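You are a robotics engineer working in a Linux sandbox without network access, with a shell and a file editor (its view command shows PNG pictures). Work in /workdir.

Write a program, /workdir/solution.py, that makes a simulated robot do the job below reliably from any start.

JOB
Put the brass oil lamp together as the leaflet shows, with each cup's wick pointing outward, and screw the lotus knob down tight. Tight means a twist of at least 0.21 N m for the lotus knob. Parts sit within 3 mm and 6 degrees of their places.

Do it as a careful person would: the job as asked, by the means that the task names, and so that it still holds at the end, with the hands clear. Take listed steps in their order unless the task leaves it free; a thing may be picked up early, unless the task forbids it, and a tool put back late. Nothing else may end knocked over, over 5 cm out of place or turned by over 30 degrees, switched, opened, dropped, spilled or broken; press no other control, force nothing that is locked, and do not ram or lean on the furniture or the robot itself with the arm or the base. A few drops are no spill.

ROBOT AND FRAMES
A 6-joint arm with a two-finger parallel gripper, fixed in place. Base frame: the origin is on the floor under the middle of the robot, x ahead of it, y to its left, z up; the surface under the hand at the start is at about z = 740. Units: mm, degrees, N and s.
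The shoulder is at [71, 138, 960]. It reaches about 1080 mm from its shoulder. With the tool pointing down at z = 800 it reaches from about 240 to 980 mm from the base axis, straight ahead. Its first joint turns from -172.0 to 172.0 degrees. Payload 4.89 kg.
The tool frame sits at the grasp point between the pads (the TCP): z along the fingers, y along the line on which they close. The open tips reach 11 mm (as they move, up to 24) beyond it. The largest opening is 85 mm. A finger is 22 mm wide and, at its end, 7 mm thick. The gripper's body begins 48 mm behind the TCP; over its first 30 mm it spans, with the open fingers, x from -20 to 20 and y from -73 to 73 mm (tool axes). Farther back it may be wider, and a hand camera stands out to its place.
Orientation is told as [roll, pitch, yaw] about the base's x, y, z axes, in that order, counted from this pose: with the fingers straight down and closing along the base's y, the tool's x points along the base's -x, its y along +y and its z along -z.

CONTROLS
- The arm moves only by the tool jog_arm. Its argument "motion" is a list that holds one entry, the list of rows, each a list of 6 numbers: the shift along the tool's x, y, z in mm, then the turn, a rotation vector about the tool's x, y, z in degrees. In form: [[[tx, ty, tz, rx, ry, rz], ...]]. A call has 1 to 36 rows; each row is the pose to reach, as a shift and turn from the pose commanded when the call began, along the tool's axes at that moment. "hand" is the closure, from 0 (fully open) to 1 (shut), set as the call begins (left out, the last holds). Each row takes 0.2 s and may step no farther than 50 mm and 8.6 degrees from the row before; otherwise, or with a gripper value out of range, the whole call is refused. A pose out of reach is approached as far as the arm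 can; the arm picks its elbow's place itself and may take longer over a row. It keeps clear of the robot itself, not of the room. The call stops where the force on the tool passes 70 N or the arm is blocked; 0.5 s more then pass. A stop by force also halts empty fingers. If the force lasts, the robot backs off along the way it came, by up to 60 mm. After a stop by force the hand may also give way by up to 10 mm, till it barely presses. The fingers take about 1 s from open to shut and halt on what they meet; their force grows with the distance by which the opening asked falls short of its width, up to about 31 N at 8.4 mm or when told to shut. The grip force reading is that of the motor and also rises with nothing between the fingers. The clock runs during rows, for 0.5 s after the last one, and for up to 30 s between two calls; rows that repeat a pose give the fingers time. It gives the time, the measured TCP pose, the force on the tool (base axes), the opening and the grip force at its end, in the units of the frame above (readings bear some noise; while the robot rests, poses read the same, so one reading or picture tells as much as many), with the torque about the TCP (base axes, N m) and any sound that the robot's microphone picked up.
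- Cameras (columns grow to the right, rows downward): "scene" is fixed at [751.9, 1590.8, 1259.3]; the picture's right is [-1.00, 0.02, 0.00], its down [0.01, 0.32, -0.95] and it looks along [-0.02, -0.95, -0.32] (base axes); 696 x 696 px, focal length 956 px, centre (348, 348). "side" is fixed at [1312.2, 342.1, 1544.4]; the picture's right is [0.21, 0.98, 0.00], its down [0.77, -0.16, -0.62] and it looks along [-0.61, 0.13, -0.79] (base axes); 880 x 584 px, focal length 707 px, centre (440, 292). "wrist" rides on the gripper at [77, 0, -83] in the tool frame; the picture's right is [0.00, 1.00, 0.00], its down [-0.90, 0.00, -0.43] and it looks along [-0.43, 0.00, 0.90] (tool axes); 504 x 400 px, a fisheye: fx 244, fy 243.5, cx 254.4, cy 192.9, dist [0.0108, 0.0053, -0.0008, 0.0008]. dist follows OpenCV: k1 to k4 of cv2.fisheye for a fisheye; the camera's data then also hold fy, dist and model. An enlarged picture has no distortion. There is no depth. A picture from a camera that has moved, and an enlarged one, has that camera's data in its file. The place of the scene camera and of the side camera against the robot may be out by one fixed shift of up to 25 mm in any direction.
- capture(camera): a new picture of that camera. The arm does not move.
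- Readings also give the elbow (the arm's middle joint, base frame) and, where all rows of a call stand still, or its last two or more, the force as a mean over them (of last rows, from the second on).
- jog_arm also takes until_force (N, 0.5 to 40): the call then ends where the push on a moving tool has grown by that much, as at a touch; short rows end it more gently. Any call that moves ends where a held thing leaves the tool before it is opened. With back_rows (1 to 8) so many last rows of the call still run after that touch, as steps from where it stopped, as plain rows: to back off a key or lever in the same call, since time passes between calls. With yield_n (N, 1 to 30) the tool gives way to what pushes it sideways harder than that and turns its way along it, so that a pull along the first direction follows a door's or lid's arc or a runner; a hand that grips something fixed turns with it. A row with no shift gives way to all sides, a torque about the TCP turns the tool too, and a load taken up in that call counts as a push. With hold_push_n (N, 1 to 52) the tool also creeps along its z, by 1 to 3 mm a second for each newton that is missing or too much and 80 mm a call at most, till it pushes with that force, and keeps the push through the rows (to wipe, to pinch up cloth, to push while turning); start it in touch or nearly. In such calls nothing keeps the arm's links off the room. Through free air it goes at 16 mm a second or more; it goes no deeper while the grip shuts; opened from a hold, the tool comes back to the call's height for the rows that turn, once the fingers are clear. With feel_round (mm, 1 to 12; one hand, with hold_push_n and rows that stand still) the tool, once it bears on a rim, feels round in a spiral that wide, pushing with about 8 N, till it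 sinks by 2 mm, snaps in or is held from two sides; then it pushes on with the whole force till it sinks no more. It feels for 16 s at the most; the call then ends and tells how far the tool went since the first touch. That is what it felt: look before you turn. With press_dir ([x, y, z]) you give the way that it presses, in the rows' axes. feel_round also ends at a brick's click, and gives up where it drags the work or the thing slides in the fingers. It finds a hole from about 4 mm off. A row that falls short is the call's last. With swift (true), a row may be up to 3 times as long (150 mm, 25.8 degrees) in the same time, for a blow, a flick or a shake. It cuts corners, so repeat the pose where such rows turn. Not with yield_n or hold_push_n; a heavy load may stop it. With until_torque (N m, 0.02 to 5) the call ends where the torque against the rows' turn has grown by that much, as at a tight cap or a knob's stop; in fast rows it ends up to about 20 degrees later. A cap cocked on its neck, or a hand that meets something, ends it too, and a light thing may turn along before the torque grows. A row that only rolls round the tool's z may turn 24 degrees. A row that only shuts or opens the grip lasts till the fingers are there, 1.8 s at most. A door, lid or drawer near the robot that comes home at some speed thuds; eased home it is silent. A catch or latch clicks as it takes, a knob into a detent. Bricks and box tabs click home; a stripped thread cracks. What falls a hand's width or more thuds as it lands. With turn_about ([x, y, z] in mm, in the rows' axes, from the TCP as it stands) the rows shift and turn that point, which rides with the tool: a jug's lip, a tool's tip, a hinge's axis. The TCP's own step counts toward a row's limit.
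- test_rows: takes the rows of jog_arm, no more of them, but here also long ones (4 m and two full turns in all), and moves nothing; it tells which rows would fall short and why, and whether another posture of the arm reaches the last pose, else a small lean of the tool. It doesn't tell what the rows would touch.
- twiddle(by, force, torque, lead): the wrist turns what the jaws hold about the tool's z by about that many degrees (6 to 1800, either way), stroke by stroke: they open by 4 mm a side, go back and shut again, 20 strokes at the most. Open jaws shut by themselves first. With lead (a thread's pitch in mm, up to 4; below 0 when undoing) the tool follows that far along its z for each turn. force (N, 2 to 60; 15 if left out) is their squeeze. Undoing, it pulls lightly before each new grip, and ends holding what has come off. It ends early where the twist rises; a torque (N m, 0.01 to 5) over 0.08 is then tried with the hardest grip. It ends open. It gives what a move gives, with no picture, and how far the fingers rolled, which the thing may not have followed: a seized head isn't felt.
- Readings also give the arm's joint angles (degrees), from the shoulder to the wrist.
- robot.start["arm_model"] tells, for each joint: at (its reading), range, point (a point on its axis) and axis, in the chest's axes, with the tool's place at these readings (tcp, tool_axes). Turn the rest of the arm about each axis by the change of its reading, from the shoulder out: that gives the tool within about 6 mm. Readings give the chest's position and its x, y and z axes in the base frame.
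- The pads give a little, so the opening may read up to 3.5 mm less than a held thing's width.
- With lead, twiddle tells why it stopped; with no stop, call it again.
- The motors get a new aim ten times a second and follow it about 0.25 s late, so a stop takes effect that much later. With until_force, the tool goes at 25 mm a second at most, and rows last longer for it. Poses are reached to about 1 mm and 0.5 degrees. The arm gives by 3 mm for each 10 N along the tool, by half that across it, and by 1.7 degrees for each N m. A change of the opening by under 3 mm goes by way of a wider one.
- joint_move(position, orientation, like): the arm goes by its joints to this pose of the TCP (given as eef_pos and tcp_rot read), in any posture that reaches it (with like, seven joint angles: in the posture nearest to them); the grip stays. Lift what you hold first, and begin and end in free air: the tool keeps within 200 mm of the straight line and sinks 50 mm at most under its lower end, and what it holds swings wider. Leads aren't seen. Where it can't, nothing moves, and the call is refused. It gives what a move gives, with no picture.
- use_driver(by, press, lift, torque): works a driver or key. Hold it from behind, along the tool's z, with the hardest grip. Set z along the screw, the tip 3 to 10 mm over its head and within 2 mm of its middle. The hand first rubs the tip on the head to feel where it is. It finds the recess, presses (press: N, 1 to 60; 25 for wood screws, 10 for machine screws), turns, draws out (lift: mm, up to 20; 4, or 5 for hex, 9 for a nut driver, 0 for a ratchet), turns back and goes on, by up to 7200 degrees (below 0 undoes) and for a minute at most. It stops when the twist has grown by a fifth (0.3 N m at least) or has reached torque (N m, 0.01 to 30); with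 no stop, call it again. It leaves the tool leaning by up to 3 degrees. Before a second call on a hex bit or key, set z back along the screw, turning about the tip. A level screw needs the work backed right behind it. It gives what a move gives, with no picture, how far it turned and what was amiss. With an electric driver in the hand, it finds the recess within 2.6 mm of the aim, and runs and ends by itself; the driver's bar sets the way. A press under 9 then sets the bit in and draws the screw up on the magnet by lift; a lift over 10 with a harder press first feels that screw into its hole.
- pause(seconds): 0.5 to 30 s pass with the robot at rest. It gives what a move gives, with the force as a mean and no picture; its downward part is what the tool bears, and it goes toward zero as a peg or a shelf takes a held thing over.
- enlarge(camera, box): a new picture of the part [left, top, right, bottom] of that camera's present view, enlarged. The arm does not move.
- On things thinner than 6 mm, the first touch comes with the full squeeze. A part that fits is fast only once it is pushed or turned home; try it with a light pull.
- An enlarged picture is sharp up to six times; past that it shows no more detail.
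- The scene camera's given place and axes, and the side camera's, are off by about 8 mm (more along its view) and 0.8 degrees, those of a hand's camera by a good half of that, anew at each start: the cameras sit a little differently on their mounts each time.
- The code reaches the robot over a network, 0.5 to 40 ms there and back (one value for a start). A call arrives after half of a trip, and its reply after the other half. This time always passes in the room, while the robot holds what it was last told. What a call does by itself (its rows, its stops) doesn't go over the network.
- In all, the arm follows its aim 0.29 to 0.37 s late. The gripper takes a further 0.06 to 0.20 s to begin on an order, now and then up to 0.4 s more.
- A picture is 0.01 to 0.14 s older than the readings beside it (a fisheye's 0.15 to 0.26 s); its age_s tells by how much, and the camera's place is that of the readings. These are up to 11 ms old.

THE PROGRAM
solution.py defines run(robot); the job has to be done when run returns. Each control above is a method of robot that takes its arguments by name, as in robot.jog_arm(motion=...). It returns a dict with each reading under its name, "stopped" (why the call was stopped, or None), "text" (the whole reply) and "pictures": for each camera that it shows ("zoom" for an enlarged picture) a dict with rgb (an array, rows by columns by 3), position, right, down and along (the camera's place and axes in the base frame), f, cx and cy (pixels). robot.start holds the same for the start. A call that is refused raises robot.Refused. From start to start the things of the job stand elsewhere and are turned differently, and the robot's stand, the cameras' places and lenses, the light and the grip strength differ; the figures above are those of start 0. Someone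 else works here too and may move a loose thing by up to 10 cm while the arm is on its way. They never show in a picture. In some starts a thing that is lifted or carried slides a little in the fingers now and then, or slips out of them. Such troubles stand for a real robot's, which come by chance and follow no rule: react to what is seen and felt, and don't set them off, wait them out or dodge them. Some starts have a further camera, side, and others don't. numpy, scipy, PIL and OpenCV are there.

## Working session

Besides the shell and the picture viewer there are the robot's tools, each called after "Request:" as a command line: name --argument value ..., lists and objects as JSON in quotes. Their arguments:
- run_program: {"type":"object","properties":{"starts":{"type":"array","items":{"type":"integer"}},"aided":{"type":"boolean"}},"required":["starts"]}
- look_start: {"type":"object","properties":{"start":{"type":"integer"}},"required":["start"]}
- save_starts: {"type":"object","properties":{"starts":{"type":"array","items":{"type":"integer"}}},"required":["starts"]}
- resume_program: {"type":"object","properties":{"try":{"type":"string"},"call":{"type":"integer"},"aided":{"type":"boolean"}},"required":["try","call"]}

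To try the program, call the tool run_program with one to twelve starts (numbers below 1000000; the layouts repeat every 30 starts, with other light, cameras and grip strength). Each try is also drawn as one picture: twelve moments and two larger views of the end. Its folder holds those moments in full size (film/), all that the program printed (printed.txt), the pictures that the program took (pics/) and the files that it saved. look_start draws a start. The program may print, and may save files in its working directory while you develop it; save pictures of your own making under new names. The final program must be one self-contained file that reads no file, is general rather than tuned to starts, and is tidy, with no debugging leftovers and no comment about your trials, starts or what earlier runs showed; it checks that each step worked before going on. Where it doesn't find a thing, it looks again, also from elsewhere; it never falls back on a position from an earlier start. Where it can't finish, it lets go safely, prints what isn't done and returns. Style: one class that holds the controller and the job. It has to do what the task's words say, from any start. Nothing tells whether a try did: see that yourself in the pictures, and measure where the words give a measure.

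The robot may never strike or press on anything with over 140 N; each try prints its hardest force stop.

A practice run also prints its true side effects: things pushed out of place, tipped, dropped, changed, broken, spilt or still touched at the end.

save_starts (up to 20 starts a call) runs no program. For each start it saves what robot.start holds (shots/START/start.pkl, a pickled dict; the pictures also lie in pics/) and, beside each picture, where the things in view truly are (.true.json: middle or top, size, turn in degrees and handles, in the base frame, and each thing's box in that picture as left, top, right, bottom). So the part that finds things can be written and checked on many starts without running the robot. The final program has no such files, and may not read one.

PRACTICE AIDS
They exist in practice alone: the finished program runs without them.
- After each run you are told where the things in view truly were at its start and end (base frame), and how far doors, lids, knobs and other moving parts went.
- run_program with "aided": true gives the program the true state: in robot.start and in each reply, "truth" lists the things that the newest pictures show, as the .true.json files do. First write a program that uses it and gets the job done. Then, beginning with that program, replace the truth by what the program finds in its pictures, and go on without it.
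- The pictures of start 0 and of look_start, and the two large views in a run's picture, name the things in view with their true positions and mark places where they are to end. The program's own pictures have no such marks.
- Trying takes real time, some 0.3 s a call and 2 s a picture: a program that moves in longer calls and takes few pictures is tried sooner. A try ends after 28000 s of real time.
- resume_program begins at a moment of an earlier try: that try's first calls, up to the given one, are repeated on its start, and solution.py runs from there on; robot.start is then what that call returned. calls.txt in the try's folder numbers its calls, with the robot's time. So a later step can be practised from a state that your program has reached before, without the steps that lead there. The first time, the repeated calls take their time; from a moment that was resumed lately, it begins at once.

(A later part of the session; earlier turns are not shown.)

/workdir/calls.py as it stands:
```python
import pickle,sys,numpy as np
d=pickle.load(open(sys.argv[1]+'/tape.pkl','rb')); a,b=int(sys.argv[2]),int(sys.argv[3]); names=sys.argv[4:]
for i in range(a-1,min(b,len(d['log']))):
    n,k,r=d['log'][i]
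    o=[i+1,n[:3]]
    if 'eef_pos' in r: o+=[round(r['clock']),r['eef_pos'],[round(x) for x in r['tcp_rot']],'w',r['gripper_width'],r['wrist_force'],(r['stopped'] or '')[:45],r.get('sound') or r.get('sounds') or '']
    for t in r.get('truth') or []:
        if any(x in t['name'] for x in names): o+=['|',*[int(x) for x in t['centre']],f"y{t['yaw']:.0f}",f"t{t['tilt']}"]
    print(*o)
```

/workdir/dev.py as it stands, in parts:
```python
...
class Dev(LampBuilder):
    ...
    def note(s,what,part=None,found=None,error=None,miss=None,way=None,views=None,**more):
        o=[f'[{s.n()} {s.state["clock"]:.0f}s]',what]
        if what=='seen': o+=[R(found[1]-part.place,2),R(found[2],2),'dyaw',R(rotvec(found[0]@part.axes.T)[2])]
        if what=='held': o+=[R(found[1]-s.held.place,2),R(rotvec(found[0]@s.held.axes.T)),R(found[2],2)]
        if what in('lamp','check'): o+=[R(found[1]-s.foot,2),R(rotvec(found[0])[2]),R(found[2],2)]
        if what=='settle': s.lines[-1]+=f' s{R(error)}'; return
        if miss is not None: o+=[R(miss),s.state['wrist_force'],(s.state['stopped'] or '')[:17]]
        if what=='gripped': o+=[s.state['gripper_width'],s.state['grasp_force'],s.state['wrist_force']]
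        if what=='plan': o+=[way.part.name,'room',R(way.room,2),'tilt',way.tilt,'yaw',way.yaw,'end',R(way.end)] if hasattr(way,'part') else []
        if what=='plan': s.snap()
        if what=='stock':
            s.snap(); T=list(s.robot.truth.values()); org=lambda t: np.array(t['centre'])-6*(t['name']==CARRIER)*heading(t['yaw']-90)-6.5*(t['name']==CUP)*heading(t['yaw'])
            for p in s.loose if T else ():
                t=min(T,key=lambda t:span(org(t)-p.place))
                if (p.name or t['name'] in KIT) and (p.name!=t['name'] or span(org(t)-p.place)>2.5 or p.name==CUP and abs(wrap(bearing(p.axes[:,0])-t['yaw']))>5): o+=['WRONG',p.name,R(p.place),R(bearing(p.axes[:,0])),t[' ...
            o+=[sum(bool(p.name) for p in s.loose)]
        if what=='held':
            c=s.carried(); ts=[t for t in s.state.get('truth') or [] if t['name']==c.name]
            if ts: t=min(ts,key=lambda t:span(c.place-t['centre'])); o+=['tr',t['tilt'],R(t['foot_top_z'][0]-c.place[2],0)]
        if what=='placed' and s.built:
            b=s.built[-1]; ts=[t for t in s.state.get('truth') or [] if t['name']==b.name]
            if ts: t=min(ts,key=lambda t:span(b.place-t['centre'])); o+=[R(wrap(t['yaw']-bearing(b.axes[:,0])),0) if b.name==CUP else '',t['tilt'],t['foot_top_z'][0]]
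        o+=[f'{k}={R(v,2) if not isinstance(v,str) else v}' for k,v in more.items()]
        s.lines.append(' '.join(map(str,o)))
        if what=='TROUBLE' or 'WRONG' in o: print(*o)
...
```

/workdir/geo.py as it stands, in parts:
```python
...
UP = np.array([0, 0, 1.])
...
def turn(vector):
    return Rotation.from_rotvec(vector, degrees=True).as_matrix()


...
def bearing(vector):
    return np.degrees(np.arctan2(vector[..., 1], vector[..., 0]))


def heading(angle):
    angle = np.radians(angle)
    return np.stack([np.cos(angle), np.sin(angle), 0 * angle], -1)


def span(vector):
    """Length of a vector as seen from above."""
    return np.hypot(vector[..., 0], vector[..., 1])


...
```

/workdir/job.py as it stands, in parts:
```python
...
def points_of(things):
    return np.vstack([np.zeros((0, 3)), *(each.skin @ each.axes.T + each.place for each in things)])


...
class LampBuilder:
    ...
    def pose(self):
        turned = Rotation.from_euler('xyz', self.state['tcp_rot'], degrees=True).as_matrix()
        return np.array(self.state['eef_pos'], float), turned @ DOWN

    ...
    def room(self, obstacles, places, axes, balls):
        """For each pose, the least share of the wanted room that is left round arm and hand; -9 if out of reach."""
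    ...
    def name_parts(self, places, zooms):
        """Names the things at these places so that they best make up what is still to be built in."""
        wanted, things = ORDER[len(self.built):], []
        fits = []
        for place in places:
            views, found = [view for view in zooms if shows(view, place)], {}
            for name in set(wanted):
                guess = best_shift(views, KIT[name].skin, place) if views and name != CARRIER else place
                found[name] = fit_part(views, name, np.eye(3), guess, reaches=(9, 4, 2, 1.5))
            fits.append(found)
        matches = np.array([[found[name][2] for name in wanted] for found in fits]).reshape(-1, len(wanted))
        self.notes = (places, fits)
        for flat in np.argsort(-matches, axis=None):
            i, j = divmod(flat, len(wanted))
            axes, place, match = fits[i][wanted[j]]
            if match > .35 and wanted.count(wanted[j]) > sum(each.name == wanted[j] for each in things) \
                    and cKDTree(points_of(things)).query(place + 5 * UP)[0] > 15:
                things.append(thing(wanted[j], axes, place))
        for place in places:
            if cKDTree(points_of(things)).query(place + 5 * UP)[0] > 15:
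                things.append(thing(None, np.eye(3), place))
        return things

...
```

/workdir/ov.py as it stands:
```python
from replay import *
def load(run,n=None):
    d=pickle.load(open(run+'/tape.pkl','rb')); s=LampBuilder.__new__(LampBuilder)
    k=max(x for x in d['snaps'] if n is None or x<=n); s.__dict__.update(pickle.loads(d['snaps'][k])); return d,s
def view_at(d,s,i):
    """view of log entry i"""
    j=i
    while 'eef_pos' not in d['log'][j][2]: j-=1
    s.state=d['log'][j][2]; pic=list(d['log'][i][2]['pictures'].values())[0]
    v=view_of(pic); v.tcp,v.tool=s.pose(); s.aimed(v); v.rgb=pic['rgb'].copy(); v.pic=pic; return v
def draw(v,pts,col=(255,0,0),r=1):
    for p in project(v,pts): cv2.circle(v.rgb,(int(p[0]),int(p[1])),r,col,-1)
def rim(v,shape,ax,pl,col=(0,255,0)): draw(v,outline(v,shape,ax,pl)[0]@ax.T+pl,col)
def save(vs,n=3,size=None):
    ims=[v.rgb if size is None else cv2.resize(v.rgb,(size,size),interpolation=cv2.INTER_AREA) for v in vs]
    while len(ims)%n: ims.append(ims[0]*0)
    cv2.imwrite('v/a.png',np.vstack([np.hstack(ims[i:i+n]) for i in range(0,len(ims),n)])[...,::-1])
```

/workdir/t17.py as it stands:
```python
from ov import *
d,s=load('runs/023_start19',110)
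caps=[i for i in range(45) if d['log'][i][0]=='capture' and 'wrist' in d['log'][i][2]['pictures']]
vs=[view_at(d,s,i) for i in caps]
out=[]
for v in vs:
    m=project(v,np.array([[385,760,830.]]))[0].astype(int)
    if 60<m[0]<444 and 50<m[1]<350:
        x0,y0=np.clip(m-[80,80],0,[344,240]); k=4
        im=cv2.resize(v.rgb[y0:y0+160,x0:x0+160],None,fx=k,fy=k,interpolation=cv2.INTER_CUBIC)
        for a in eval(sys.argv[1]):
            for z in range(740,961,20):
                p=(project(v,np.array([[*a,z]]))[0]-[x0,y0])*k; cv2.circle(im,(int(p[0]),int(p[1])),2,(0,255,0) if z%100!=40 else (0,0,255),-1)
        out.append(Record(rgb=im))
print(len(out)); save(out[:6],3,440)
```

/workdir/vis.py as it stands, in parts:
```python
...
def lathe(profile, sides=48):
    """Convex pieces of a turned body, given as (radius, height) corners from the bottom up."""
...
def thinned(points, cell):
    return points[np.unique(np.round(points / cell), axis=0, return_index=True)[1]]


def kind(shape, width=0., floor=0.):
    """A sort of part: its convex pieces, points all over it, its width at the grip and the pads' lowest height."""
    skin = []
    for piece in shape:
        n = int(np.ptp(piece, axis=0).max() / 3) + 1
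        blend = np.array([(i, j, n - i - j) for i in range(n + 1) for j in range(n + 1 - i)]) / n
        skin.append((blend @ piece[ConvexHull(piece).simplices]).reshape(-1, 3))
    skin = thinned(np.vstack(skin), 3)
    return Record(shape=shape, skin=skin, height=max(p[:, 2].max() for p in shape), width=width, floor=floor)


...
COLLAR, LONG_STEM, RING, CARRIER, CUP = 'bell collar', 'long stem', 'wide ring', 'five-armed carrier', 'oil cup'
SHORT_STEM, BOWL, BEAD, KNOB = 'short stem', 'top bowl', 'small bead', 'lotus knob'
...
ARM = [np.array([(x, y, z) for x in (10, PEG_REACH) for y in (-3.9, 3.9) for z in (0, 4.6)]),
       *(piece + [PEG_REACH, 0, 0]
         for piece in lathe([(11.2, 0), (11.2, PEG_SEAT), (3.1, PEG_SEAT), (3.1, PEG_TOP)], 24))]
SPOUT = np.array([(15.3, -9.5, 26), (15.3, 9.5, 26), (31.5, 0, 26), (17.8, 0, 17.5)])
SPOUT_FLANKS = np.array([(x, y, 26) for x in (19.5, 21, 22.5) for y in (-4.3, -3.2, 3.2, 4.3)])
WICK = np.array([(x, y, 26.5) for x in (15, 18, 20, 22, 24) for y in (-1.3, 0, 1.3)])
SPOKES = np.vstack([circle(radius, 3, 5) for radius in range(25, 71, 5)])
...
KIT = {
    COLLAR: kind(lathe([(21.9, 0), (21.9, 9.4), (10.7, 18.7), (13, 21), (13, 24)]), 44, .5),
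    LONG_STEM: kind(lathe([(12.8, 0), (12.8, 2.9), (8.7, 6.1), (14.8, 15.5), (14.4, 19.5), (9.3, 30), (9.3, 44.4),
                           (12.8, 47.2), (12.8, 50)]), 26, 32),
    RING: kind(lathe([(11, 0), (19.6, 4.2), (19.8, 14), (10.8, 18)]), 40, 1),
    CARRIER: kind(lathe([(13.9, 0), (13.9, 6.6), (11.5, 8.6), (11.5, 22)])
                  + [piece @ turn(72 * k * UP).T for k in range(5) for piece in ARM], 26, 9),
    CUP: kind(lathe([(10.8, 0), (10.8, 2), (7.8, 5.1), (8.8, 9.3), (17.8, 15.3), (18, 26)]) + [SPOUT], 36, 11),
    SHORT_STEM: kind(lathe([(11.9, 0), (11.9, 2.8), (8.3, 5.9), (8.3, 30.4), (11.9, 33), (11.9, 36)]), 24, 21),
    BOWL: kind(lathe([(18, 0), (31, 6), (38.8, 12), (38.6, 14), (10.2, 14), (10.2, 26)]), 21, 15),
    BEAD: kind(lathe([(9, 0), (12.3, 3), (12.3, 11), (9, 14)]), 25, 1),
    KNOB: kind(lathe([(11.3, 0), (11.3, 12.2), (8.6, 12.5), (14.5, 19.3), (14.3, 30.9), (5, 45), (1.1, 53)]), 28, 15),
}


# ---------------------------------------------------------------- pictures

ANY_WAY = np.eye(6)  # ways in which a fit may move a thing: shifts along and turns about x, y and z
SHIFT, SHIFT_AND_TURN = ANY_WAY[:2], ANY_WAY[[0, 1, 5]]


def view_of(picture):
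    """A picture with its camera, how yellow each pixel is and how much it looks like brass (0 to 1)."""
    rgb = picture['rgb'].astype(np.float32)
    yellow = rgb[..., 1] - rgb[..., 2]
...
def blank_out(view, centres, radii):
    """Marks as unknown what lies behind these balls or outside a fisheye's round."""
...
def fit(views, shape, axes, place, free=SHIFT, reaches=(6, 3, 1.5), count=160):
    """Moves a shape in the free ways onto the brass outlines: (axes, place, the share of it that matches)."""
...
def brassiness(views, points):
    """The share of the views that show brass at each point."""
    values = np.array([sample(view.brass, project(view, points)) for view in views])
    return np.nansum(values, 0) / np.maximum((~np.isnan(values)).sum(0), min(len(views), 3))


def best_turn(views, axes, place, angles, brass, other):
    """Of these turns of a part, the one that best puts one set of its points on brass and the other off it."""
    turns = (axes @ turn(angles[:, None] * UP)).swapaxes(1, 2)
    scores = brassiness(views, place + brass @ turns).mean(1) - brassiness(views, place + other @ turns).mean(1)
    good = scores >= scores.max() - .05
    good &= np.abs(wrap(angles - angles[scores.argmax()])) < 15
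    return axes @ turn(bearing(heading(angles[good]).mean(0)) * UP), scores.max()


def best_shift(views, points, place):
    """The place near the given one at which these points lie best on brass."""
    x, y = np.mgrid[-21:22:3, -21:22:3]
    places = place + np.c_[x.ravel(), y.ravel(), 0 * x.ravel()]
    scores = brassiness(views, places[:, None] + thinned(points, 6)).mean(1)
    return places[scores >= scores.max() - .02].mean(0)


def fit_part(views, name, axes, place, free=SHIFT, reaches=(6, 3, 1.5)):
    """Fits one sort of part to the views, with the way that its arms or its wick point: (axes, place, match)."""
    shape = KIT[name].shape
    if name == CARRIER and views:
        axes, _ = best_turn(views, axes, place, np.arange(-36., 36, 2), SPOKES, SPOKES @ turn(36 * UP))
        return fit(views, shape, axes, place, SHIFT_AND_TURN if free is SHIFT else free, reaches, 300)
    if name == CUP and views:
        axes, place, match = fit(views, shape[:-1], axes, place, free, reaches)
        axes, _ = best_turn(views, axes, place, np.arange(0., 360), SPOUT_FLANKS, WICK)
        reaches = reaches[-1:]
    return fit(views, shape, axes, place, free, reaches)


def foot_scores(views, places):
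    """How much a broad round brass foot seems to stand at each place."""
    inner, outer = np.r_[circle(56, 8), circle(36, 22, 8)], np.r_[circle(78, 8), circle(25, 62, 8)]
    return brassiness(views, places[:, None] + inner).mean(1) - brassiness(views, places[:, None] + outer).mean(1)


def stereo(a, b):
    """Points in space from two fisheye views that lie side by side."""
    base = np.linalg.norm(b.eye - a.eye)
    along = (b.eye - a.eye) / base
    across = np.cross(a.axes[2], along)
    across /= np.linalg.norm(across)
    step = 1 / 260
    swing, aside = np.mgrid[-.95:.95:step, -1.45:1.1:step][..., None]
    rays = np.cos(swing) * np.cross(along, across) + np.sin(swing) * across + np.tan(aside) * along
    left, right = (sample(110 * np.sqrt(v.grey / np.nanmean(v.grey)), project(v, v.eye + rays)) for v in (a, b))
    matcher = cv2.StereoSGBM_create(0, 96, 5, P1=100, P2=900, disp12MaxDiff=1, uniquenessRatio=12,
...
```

View /workdir/v/a.png

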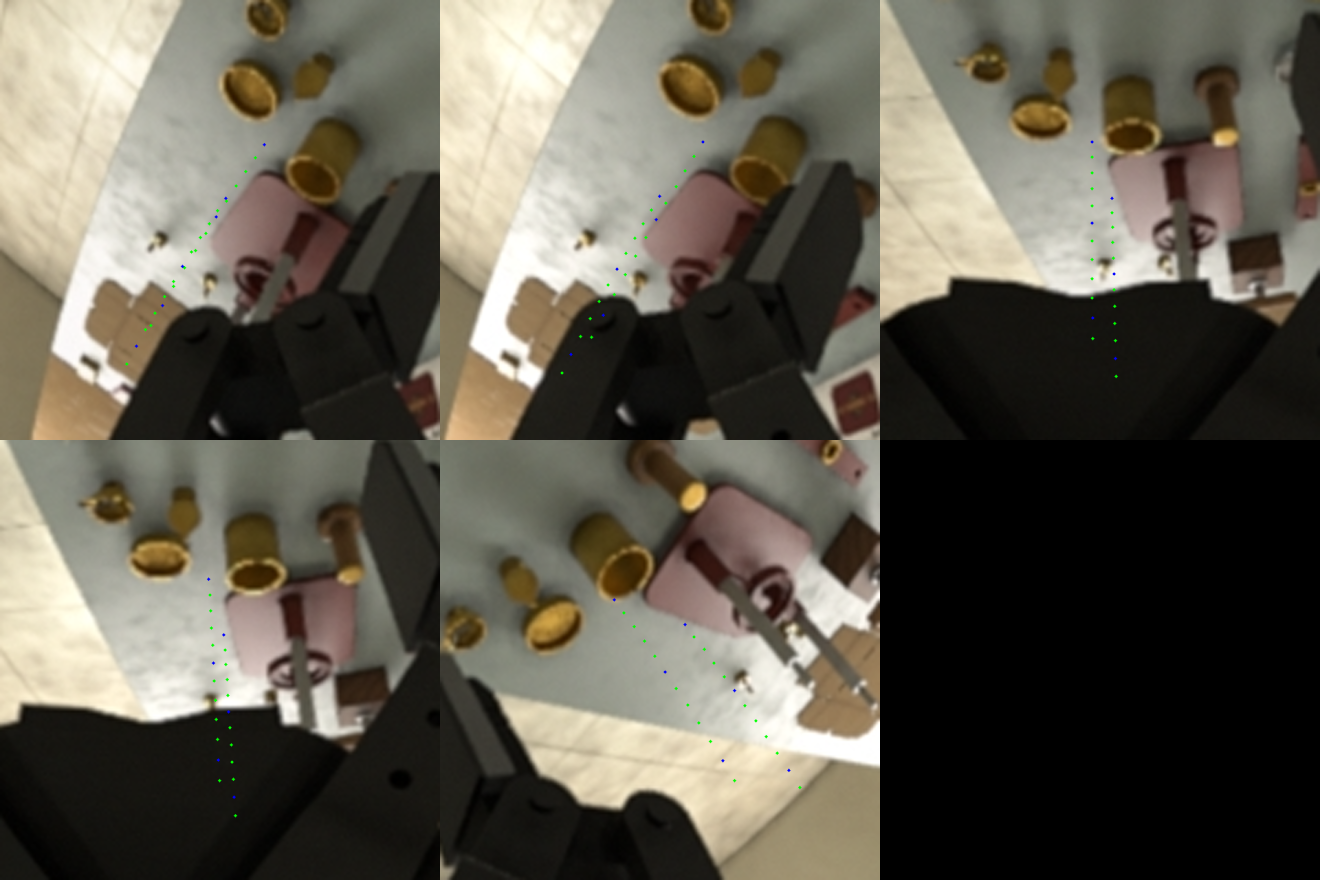

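```bash
cd /workdir && python3 t17.py "[(325,735),(240,820)]"; python3 calls.py runs/023_start19 205 222 press piston die | cut -c1-220;  python3 calls.py runs/023_start14 130 137 press piston die | cut -c1-220; cat > t18.py <<'EOF'
from ov import *
d,s=load('runs/023_start19',215)
c=s.cloud[(span(s.cloud-[330,740,0])<200)]
for lo,hi in((755,775),(775,800),(800,830),(830,870),(870,960)):
    k=c[(c[:,2]>lo)&(c[:,2]<=hi)]; print(lo,len(k),np.unique(np.round(k[:,:2]/20)*20,axis=0).astype(int).tolist())
EOF
python3 t18.py
```

```text
5
205 jog 345 [438.9, 503.4, 876.6] [0, -6, -174] w 28.7 [0.2, -0.8, -0.4]   | 301 541 748 y-45 t0 | 414 671 768 y-44 t0
206 pau 349 [438.6, 503.6, 876.5] [0, -6, -174] w 28.7 [0.6, 0.2, 0.8]   | 301 541 748 y-45 t0 | 414 671 768 y-44 t0
207 jog 354 [370.5, 511.6, 1089.3] [0, -8, 59] w 28.7 [0.2, -0.7, 0.7]   | 259 592 776 y-15 t0 | 301 541 748 y-45 t0
208 cap | 259 592 776 y-15 t0 | 301 541 748 y-45 t0
209 jog 359 [435.8, 574.2, 852.0] [0, -36, -162] w 28.7 [-0.4, -0.7, -0.5]   | 414 671 768 y-44 t0 | 301 541 748 y-45 t0
210 enl | 414 671 768 y-44 t0 | 301 541 748 y-45 t0
211 jog 363 [410.4, 496.8, 852.0] [0, -36, 126] w 28.7 [-0.4, -0.2, 0.2]   | 301 541 748 y-45 t0 | 414 671 768 y-44 t0
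212 enl | 301 541 748 y-45 t0 | 414 671 768 y-44 t0
213 jog 365 [420.8, 490.1, 929.9] [0, -36, 124] w 28.7 [0.3, 0.0, 0.7]   | 301 541 748 y-45 t0 | 414 671 768 y-44 t0
214 jog 367 [358.9, 568.0, 928.9] [0, -36, 72] w 28.7 [0.8, 0.0, 0.5]   | 259 592 776 y-15 t0 | 301 541 748 y-45 t0
215 jog 370 [298.3, 553.5, 851.6] [0, -36, 0] w 28.7 [-0.2, -0.3, 0.5]   | 259 592 776 y-15 t0 | 301 541 748 y-45 t0
216 enl | 259 592 776 y-15 t0 | 301 541 748 y-45 t0
217 jog 374 [364.8, 623.0, 853.9] [0, -35, -88] w 28.7 [-13.5, -2.1, 4.0]   | 414 671 768 y-44 t0 | 259 592 776 y-15 t0
218 enl | 414 671 768 y-44 t0 | 259 592 776 y-15 t0
219 jog 378 [501.4, 654.2, 859.2] [0, -7, -105] w 41.4 [1.5, 0.0, -0.4]   | 448 650 768 y-77 t0 | 569 726 748 y-51 t0
220 enl | 448 650 768 y-77 t0 | 569 726 748 y-51 t0
221 jog 380 [495.7, 664.0, 853.1] [0, -6, -102] w 41.4 [-0.5, 0.2, 0.2] stopped in row 2: the force on the tool chang  | 448 650 768 y-77 t0 | 446 772 837 y156 t0
222 jog 385 [497.7, 313.5, 835.0] [0, -6, -108] w 49.7 [0.1, 0.7, 0.5]   | 301 541 748 y-45 t0
130 jog 201 [570.5, 574.4, 850.6] [0, -36, 144] w 39.9 [0.3, 0.1, -0.2]   | 449 633 768 y-45 t0 | 506 704 748 y-45 t0
131 enl | 449 633 768 y-45 t0 | 506 704 748 y-45 t0
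132 jog 204 [493.5, 552.1, 853.2] [0, -36, 72] w 39.9 [-1.1, 0.2, 0.6]   | 449 633 768 y-45 t0 | 389 573 776 y-45 t0
133 enl | 449 633 768 y-45 t0 | 389 573 776 y-45 t0
134 jog 208 [443.9, 617.4, 852.0] [0, -36, 0] w 39.9 [-0.5, 1.2, 0.3]   | 449 633 768 y-45 t0 | 389 573 776 y-45 t0
135 enl | 449 633 768 y-45 t0 | 389 573 776 y-45 t0
136 jog 212 [526.9, 657.6, 866.5] [0, -20, -108] w 39.9 [0.9, -0.5, 0.0]   | 449 633 768 y-45 t0 | 582 682 748 y-88 t0
137 enl | 449 633 768 y-45 t0 | 582 682 748 y-88 t0
755 349 [[200, 720], [200, 740], [220, 760], [220, 780], [240, 740], [240, 760], [260, 660], [260, 740], [260, 760], [280, 560], [280, 580], [280, 660], [280, 680], [300, 580], [300, 640], [300, 660], [300, 680], [300, 700], [300, 720], [320, 700], [320, 720], [320, 740], [340, 600], [340, 620], [340, 700], [340, 720], [340, 740], [360, 620], [360, 700], [360, 720], [360, 740], [360, 760], [380, 700], [380, 720], [380, 740], [380, 760], [400, 660], [400, 680], [400, 720], [400, 740], [520, 720]]
775 147 [[200, 780], [200, 800], [220, 760], [220, 780], [220, 800], [240, 760], [260, 720], [260, 740], [260, 760], [280, 720], [280, 740], [300, 640], [300, 660], [300, 720], [300, 780], [300, 800], [320, 640], [320, 720], [320, 760], [340, 620], [360, 620], [380, 720], [400, 720], [420, 660]]
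800 218 [[220, 780], [220, 800], [220, 820], [240, 760], [240, 780], [240, 800], [240, 820], [260, 740], [260, 760], [280, 740], [280, 760], [300, 740], [300, 760], [300, 780], [300, 800], [320, 720]]
830 6 [[300, 760]]
870 0 []
```

View /workdir/v/a.png

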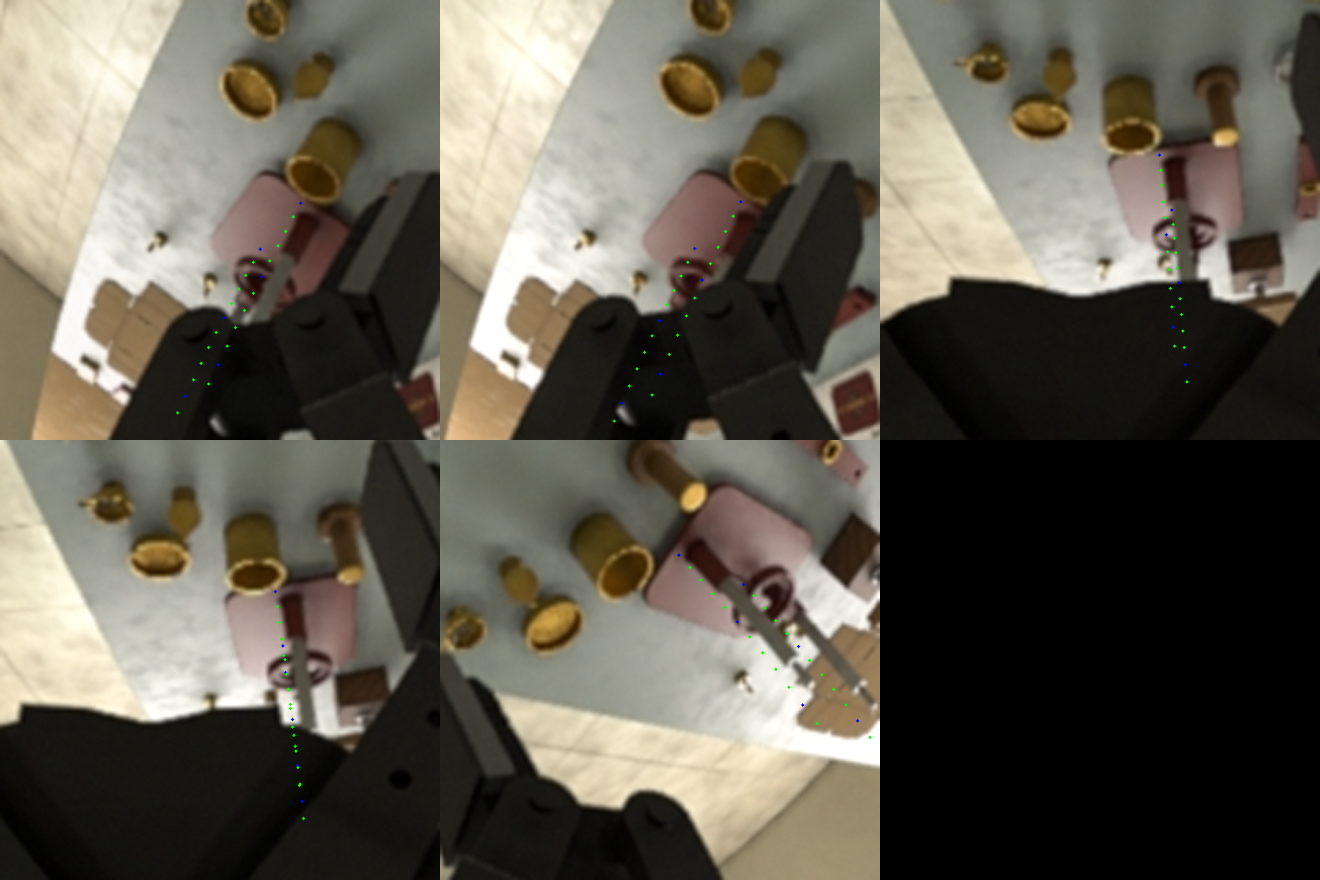

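```bash
cd /workdir && cat > t19.py <<'EOF'
from ov import *
import glob
for run in sorted(glob.glob('runs/02[123]_start*')):
    d=pickle.load(open(run+'/tape.pkl','rb')); s=LampBuilder.__new__(LampBuilder); s.__dict__.update(pickle.loads(d['snaps'][min(d['snaps'])]))
    post=None
    for n,k,r in d['log'][:100]:
        for t in r.get('truth') or []:
            off={'press barrel':(-115,-27.6),'star die':(-125,142),'wooden piston':(-115,57.4)}.get(t['name'])
            if off: post=np.array(t['centre'])+turn(t['yaw']*UP)@[*off,0]; yaw=t['yaw']
    c=s.cloud; hi=c[c[:,2]>s.foot[2]+35]; cnt=cKDTree(hi).query_ball_point(hi,30,return_length=True)
    tall=hi[cnt>=25]
    parts=np.array([p.place for p in s.loose if p.name])
    dp=np.array([span(tall-p).min() if len(tall) else 999 for p in parts])
    print(run[5:],len(c),len(hi),len(tall),'post gap',None if post is None or not len(tall) else (round(span(tall-post).min()),round(span(tall-(post+turn(yaw*UP)@[-132,0,0])).min()),'post-foot',round(span(post-s.foot)),'post-part',round(span(parts-post).min())),'nearest part',round(dp.min()), 'other tall', None if post is None else int((span(tall-post)>230).sum()))
EOF
python3 t19.py
```

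```text
021_start21 1614 1206 1145 post gap (6, 1, 'post-foot', 472, 'post-part', 216) nearest part 164 other tall 399
021_start3 725 293 264 post gap (3, 28, 'post-foot', 495, 'post-part', 241) nearest part 236 other tall 0
021_start6 1452 706 628 post gap (0, 3, 'post-foot', 471, 'post-part', 223) nearest part 149 other tall 170
022_start1 2711 1472 1340 post gap (1, 2, 'post-foot', 352, 'post-part', 200) nearest part 168 other tall 202
022_start10 303 25 0 post gap None nearest part 999 other tall 0
022_start12 298 118 100 post gap (6, 62, 'post-foot', 496, 'post-part', 269) nearest part 267 other tall 0
022_start2 491 224 198 post gap (2, 58, 'post-foot', 526, 'post-part', 206) nearest part 189 other tall 0
022_start4 572 232 194 post gap (1, 76, 'post-foot', 498, 'post-part', 186) nearest part 177 other tall 0
022_start7 656 370 323 post gap (2, 44, 'post-foot', 494, 'post-part', 231) nearest part 220 other tall 37
022_start8 1588 705 607 post gap (2, 24, 'post-foot', 398, 'post-part', 205) nearest part 179 other tall 115
022_start9 536 270 228 post gap (2, 62, 'post-foot', 495, 'post-part', 229) nearest part 212 other tall 0
023_start13 1026 200 152 post gap (28, 42, 'post-foot', 469, 'post-part', 250) nearest part 257 other tall 32
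023_start14 822 344 338 post gap (0, 3, 'post-foot', 442, 'post-part', 225) nearest part 211 other tall 0
023_start19 1618 839 800 post gap (1, 4, 'post-foot', 489, 'post-part', 195) nearest part 123 other tall 454
023_start8 1532 491 419 post gap (3, 12, 'post-foot', 398, 'post-part', 205) nearest part 191 other tall 1
```

```bash
cd /workdir && python3 calls.py runs/023_start14 213 218 cup | cut -c1-260; python3 calls.py runs/023_start14 222 228 bowl | cut -c1-220; grep -E '^\[2(1[3-7]|2[2-6]) ' runs/023_start14/log.txt | cut -c1-150; cat > slides.py <<'EOF'
"""steps in the truth of the held thing relative to the tool"""
from ov import *
for run in sys.argv[1:]:
    d=pickle.load(open(run+'/tape.pkl','rb')); s=LampBuilder.__new__(LampBuilder); prev=None; o=[]; moved=0; pp=None; t0=None; T=0
    for i,(n,k,r) in enumerate(d['log']):
        if n!='jog_arm': continue
        s.state=r; tcp,tool=s.pose()
        if 'left the tool' in (r['stopped'] or ''): o.append(f"{i+1}:SLIP z{tcp[2]:.0f} {r['stopped'][11:17]}")
        if r['grasp_force']<12 or r['gripper_width']<5 or k.get('hand',1)<1: prev=None; pp=None; continue
        ts=[t for t in r['truth'] if t['name'] in KIT and np.linalg.norm(tcp+22*tool[:,2]-t['centre'])<32]
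        if not ts: continue
        t=min(ts,key=lambda t:np.linalg.norm(tcp+22*tool[:,2]-t['centre'])); rel=(np.array(t['centre'])-tcp)@tool
        if prev is not None:
            moved+=np.linalg.norm(tcp-pp); T+=r['clock']-t0
            if np.linalg.norm(rel-prev)>1.9: o.append(f"{i+1}:{t['name'][-5:]} {np.round(rel-prev).astype(int).tolist()} move{np.round([span(tcp-pp),tcp[2]-pp[2]]).astype(int).tolist()}")
        prev,pp,t0=rel,tcp,r['clock']
    print(run[5:],'grip',round(max(r.get('grasp_force',0) for n,k,r in d['log'])),f'{moved:.0f}mm {T:.0f}s','; '.join(o))
EOF
python3 slides.py runs/02[123]_start*
```

```text
213 enl | 513 613 753 y-171 t65 | 532 423 754 y48 t0 | 438 597 757 y128 t68 | 783 499 754 y15 t0 | 550 602 754 y112 t0
214 jog 376 [529.2, 416.6, 776.9] [0, -12, 72] w 50.4 [0.5, -0.7, -0.2]   | 513 613 753 y-171 t65 | 532 423 754 y48 t0 | 438 597 757 y128 t68 | 783 499 754 y15 t0 | 550 602 754 y112 t0
215 jog 379 [529.1, 416.6, 777.0] [0, -12, 72] w 35.5 [-0.1, 0.2, -0.8]   | 513 613 753 y-171 t65 | 534 423 754 y49 t0 | 438 597 757 y128 t68 | 783 499 754 y15 t0 | 550 602 754 y112 t0
216 enl | 513 613 753 y-171 t65 | 534 423 754 y49 t0 | 438 597 757 y128 t68 | 783 499 754 y15 t0 | 550 602 754 y112 t0
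217 jog 381 [529.6, 415.7, 825.5] [0, -12, 72] w 0.1 [0.3, 0.1, -0.3] stopped in row 2: the held thing left the too  | 513 613 753 y-171 t65 | 472 377 753 y-165 t178 | 438 597 757 y128 t68 | 783 499 754 y15 t0 | 550 602 754 y112 t0
218 jog 382 [529.6, 415.7, 825.5] [0, -12, 72] w 30.2 [-0.1, -0.9, 0.0]   | 513 613 753 y-171 t65 | 472 377 753 y-165 t178 | 438 597 757 y128 t68 | 783 499 754 y15 t0 | 550 602 754 y112 t0
222 jog 395 [624.2, 200.3, 781.1] [0, -12, -90] w 34.7 [-0.3, 0.8, -0.5]   | 624 198 753 y-142 t0
223 jog 396 [624.4, 200.3, 781.2] [0, -12, -90] w 21.2 [0.1, 0.5, 0.4]   | 624 198 753 y-142 t0
224 enl | 624 198 753 y-142 t0
225 jog 397 [624.8, 199.3, 831.4] [0, -12, -90] w 21.0 [0.0, -0.4, 0.9]   | 604 202 770 y-138 t44
226 jog 398 [625.0, 199.1, 835.3] [0, -12, -90] w 0.2 [-0.5, -1.0, -2.0] stopped in row 2: the held thing left the too  | 594 204 753 y-145 t0
227 jog 401 [760.0, 130.6, 829.1] [0, 0, -90] w 40.0 [0.4, 0.4, 0.5]   | 594 204 753 y-145 t0
228 enl | 594 204 753 y-145 t0
[213 373s] seen [0.58, -0.01, 0.0] 0.44 dyaw -136.9
[215 379s] gripped 35.5 39.9 [-0.1, 0.2, -0.8]
[216 379s] held [0.11, 0.0, 0.1] [-0.0, 2.3, 0.0] 0.48 tr 0 0.0
[223 396s] gripped 21.2 42.1 [0.1, 0.5, 0.4]
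[224 396s] held [-0.4, 0.0, -0.04] [-0.0, -0.2, 0.0] 0.76 tr 0 0.0
021_start21 grip 36 4656mm 143s 
021_start3 grip 28 5105mm 173s 
021_start6 grip 40 7563mm 228s 
022_start1 grip 43 9495mm 310s 387: knob [2, 1, 0] move[256, 283]
022_start10 grip 19 0mm 0s 
022_start12 grip 20 7581mm 234s 108:ollar [2, 0, -2] move[1, 50]
022_start2 grip 24 1450mm 46s 126: stem [4, 0, 5] move[6, 227]; 139:SLIP z973 row 5:
022_start4 grip 44 8227mm 243s 248:SLIP z1012 row 12; 378: stem [0, 0, 2] move[7, 226]
022_start7 grip 24 4692mm 135s 
022_start8 grip 24 8296mm 228s 
022_start9 grip 42 5373mm 196s 
023_start13 grip 26 3064mm 47s 
023_start14 grip 42 3402mm 47s 217:SLIP z826 row 2:; 226:SLIP z835 row 2:
023_start19 grip 21 4764mm 99s 
023_start8 grip 23 5410mm 72s 273:rrier [-1, -1, 2] move[1, 50]
```

```bash
cd /workdir
python3 - <<'EOF'
s=open('vis.py').read()
a=s.index('def best_shift'); b=s.index('def foot_scores')
s=s[:a]+'''def best_shift(views, points, place):
    """The place near the given one at which these points lie best on brass, and how well."""
    x, y = np.mgrid[-21:22:3, -21:22:3]
    places = place + np.c_[x.ravel(), y.ravel(), 0 * x.ravel()]
    scores = brassiness(views, places[:, None] + thinned(points, 7)).mean(1)
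    return places[scores >= scores.max() - .02].mean(0), scores.max()


def fit_part(views, name, axes, place, free=SHIFT, reaches=(6, 3, 1.5)):
    """Fits one sort of part to the views, with the way that its arms or its wick point: (axes, place, match)."""
    shape = KIT[name].shape
    if name == CARRIER and views:
        axes = best_turn(views, axes, place, np.arange(-36., 36, 2), SPOKES, SPOKES @ turn(36 * UP))
        return fit(views, shape, axes, place, np.r_[free, [[0, 0, 0, *axes[:, 2]]]], reaches, 300)
    if name == CUP and views:
        axes, place, _ = fit(views, shape[:-1], axes, place, free, reaches)
        beside = WICK if axes[2, 2] > .9 else np.vstack([SPOUT_FLANKS @ turn(a * UP) for a in (-50, 50)])
        axes, reaches = best_turn(views, axes, place, np.arange(0., 360), SPOUT_FLANKS, beside), reaches[-1:]
    return fit(views, shape, axes, place, free, reaches)


def fit_tumbled(views, name, place):
    """Fits a part that may stand, lie or lean near a place in any way: (axes, place, match)."""
    kind, guesses = KIT[name], []
    skin = kind.skin[span(kind.skin) < 19] if name == CUP else kind.skin
    for tilt in (0, *kind.rests):
        for way in np.arange(0, 360, 15 if tilt % 180 else 360):
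            axes = turn(tilt * heading(way))
            points = skin @ axes.T
            base = place - np.r_[points.mean(0)[:2], points[:, 2].min()]
            guesses.append((tilt % 180, axes, *best_shift(views, points, base)))
    guesses.sort(key=lambda guess: (guess[0] > 0, -guess[3]))
    return max((fit_part(views, name, axes, base, ANY_WAY, (8, 6, 4, 3, 2, 1.5)) for _, axes, base, _ in guesses[:8]),
               key=lambda found: found[2])


'''+s[b:]
s=s.replace("return axes @ turn(bearing(heading(angles[good]).mean(0)) * UP), scores.max()","return axes @ turn(bearing(heading(angles[good]).mean(0)) * UP)")
s=s.replace('''def kind(shape, width=0., floor=0.):
    """A sort of part: its convex pieces, points all over it, its width at the grip and the pads' lowest height."""''','''def kind(shape, width=0, floor=0, girth=0, belly=0, rests=()):
    """A sort of part, made of convex pieces.

    Standing, it is gripped where it has this width, with the pads above the height floor. Fallen, it may rest at one
    of these tilts and is gripped at the height belly, where it has this girth.
    """''')
s=s.replace("return Record(shape=shape, skin=skin, height=max(p[:, 2].max() for p in shape), width=width, floor=floor)","""return Record(shape=shape, skin=skin, height=max(p[:, 2].max() for p in shape), width=width, floor=floor,
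                  girth=girth, belly=belly, rests=rests)""")
a=s.index('KIT = {'); b=s.index('# ---------------------------------------------------------------- pictures')
s=s[:a]+'''KIT = {
    COLLAR: kind(lathe([(21.9, 0), (21.9, 9.4), (10.7, 18.7), (13, 21), (13, 24)]),
                 width=44, floor=.5, girth=44, belly=5, rests=(90, 125, 180)),
    LONG_STEM: kind(lathe([(12.8, 0), (12.8, 2.9), (8.7, 6.1), (14.8, 15.5), (14.4, 19.5), (9.3, 30), (9.3, 44.4),
                           (12.8, 47.2), (12.8, 50)]), width=26, floor=32, girth=29, belly=17, rests=(92, 180)),
    RING: kind(lathe([(11, 0), (19.6, 4.2), (19.8, 14), (10.8, 18)]),
               width=40, floor=1, girth=40, belly=9, rests=(30, 90)),
    CARRIER: kind(lathe([(13.9, 0), (13.9, 6.6), (11.5, 8.6), (11.5, 22)])
                  + [piece @ turn(72 * k * UP).T for k in range(5) for piece in ARM],
                  width=26, floor=9, girth=24, belly=18, rests=(180,)),
    CUP: kind(lathe([(10.8, 0), (10.8, 2), (7.8, 5.1), (8.8, 9.3), (17.8, 15.3), (18, 26)]) + [SPOUT],
              width=36, floor=11, girth=36, belly=21, rests=(65, 90, 180)),
    SHORT_STEM: kind(lathe([(11.9, 0), (11.9, 2.8), (8.3, 5.9), (8.3, 30.4), (11.9, 33), (11.9, 36)]),
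                     width=24, floor=21, girth=24, belly=33, rests=(90,)),
    BOWL: kind(lathe([(18, 0), (31, 6), (38.8, 12), (38.6, 14), (10.2, 14), (10.2, 26)]),
               width=21, floor=15, girth=77, belly=13, rests=(20, 157, 180)),
    BEAD: kind(lathe([(9, 0), (12.3, 3), (12.3, 11), (9, 14)]), width=25, floor=1, girth=25, belly=7, rests=(90,)),
    KNOB: kind(lathe([(11.3, 0), (11.3, 12.2), (8.6, 12.5), (14.5, 19.3), (14.3, 30.9), (5, 45), (1.1, 53)]),
               width=28, floor=15, girth=29, belly=25, rests=(88, 120)),
}


'''+s[b:]
s=s.replace("WICK = np.array([(x, y, 26.5)","WICK = np.array([(x, y, 27.5)")
open('vis.py','w').write(s)
s=open('job.py').read()
s=s.replace("best_shift(views, KIT[name].skin, place) if","best_shift(views, KIT[name].skin, place)[0] if")
open('job.py','w').write(s)
EOF
cat > t20.py <<'EOF'
from ov import *
import glob,time
vs=[]; rng=np.random.default_rng(1)
for run in sorted(glob.glob('runs/023_*')):
    drops=pickle.load(open(run+'/drops.pkl','rb')); d,s=load(run,120)
    for name,t,a,b in drops:
        idx=[i for i in range(a,b) if d['log'][i][0]=='enlarge']
        views=[view_at(d,s,i) for i in idx]
        if not views: print('no views',name); continue
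        lamp=thinned(points_of(s.lamp()),6)
        for v in views: blank_out(v,lamp,np.full(len(lamp),2.5))
        t=min([x for x in d['log'][idx[-1]][2]['truth'] if x['name']==name],key=lambda x:span(np.array(x['centre'])-t['centre']))
        c=np.r_[t['centre'][:2]+rng.normal(0,6,2),s.foot[2]]; t0=time.time()
        f=fit_tumbled(views,name,c); dt=time.time()-t0
        others=max((round(fit_tumbled(views,n,c)[2],2),n) for n in KIT if n!=name and n not in(CARRIER,BOWL)) if len(sys.argv)>1 else ''
        mid=f[1]+f[0]@[6.5*(name==CUP),0,14 if name==CUP else KIT[name].height/2]
        print(run[5:],name,len(views),'tilt',t['tilt'],round(np.degrees(np.arccos(f[0][2,2]))),'err',np.round(mid-t['centre'],1),'match',round(f[2],2),'low',round((KIT[name].skin@f[0].T+f[1])[:,2].min()-s.foot[2],1),f'{dt:.1f}s',others,'spout z',round(f[0][2,0],2))
        for v in views[:2]: rim(v,KIT[name].shape,f[0],f[1]); vs.append(v)
save(vs,7,190)
EOF
python3 t20.py x
```

```text
Traceback (most recent call last):
  File "/workdir/t20.py", line 5, in <module>
    drops=pickle.load(open(run+'/drops.pkl','rb')); d,s=load(run,120)
                                                        ~~~~^^^^^^^^^
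  File "/workdir/ov.py", line 4, in load
    k=max(x for x in d['snaps'] if n is None or x<=n); s.__dict__.update(pickle.loads(d['snaps'][k])); return d,s
ValueError: max() iterable argument is empty
```

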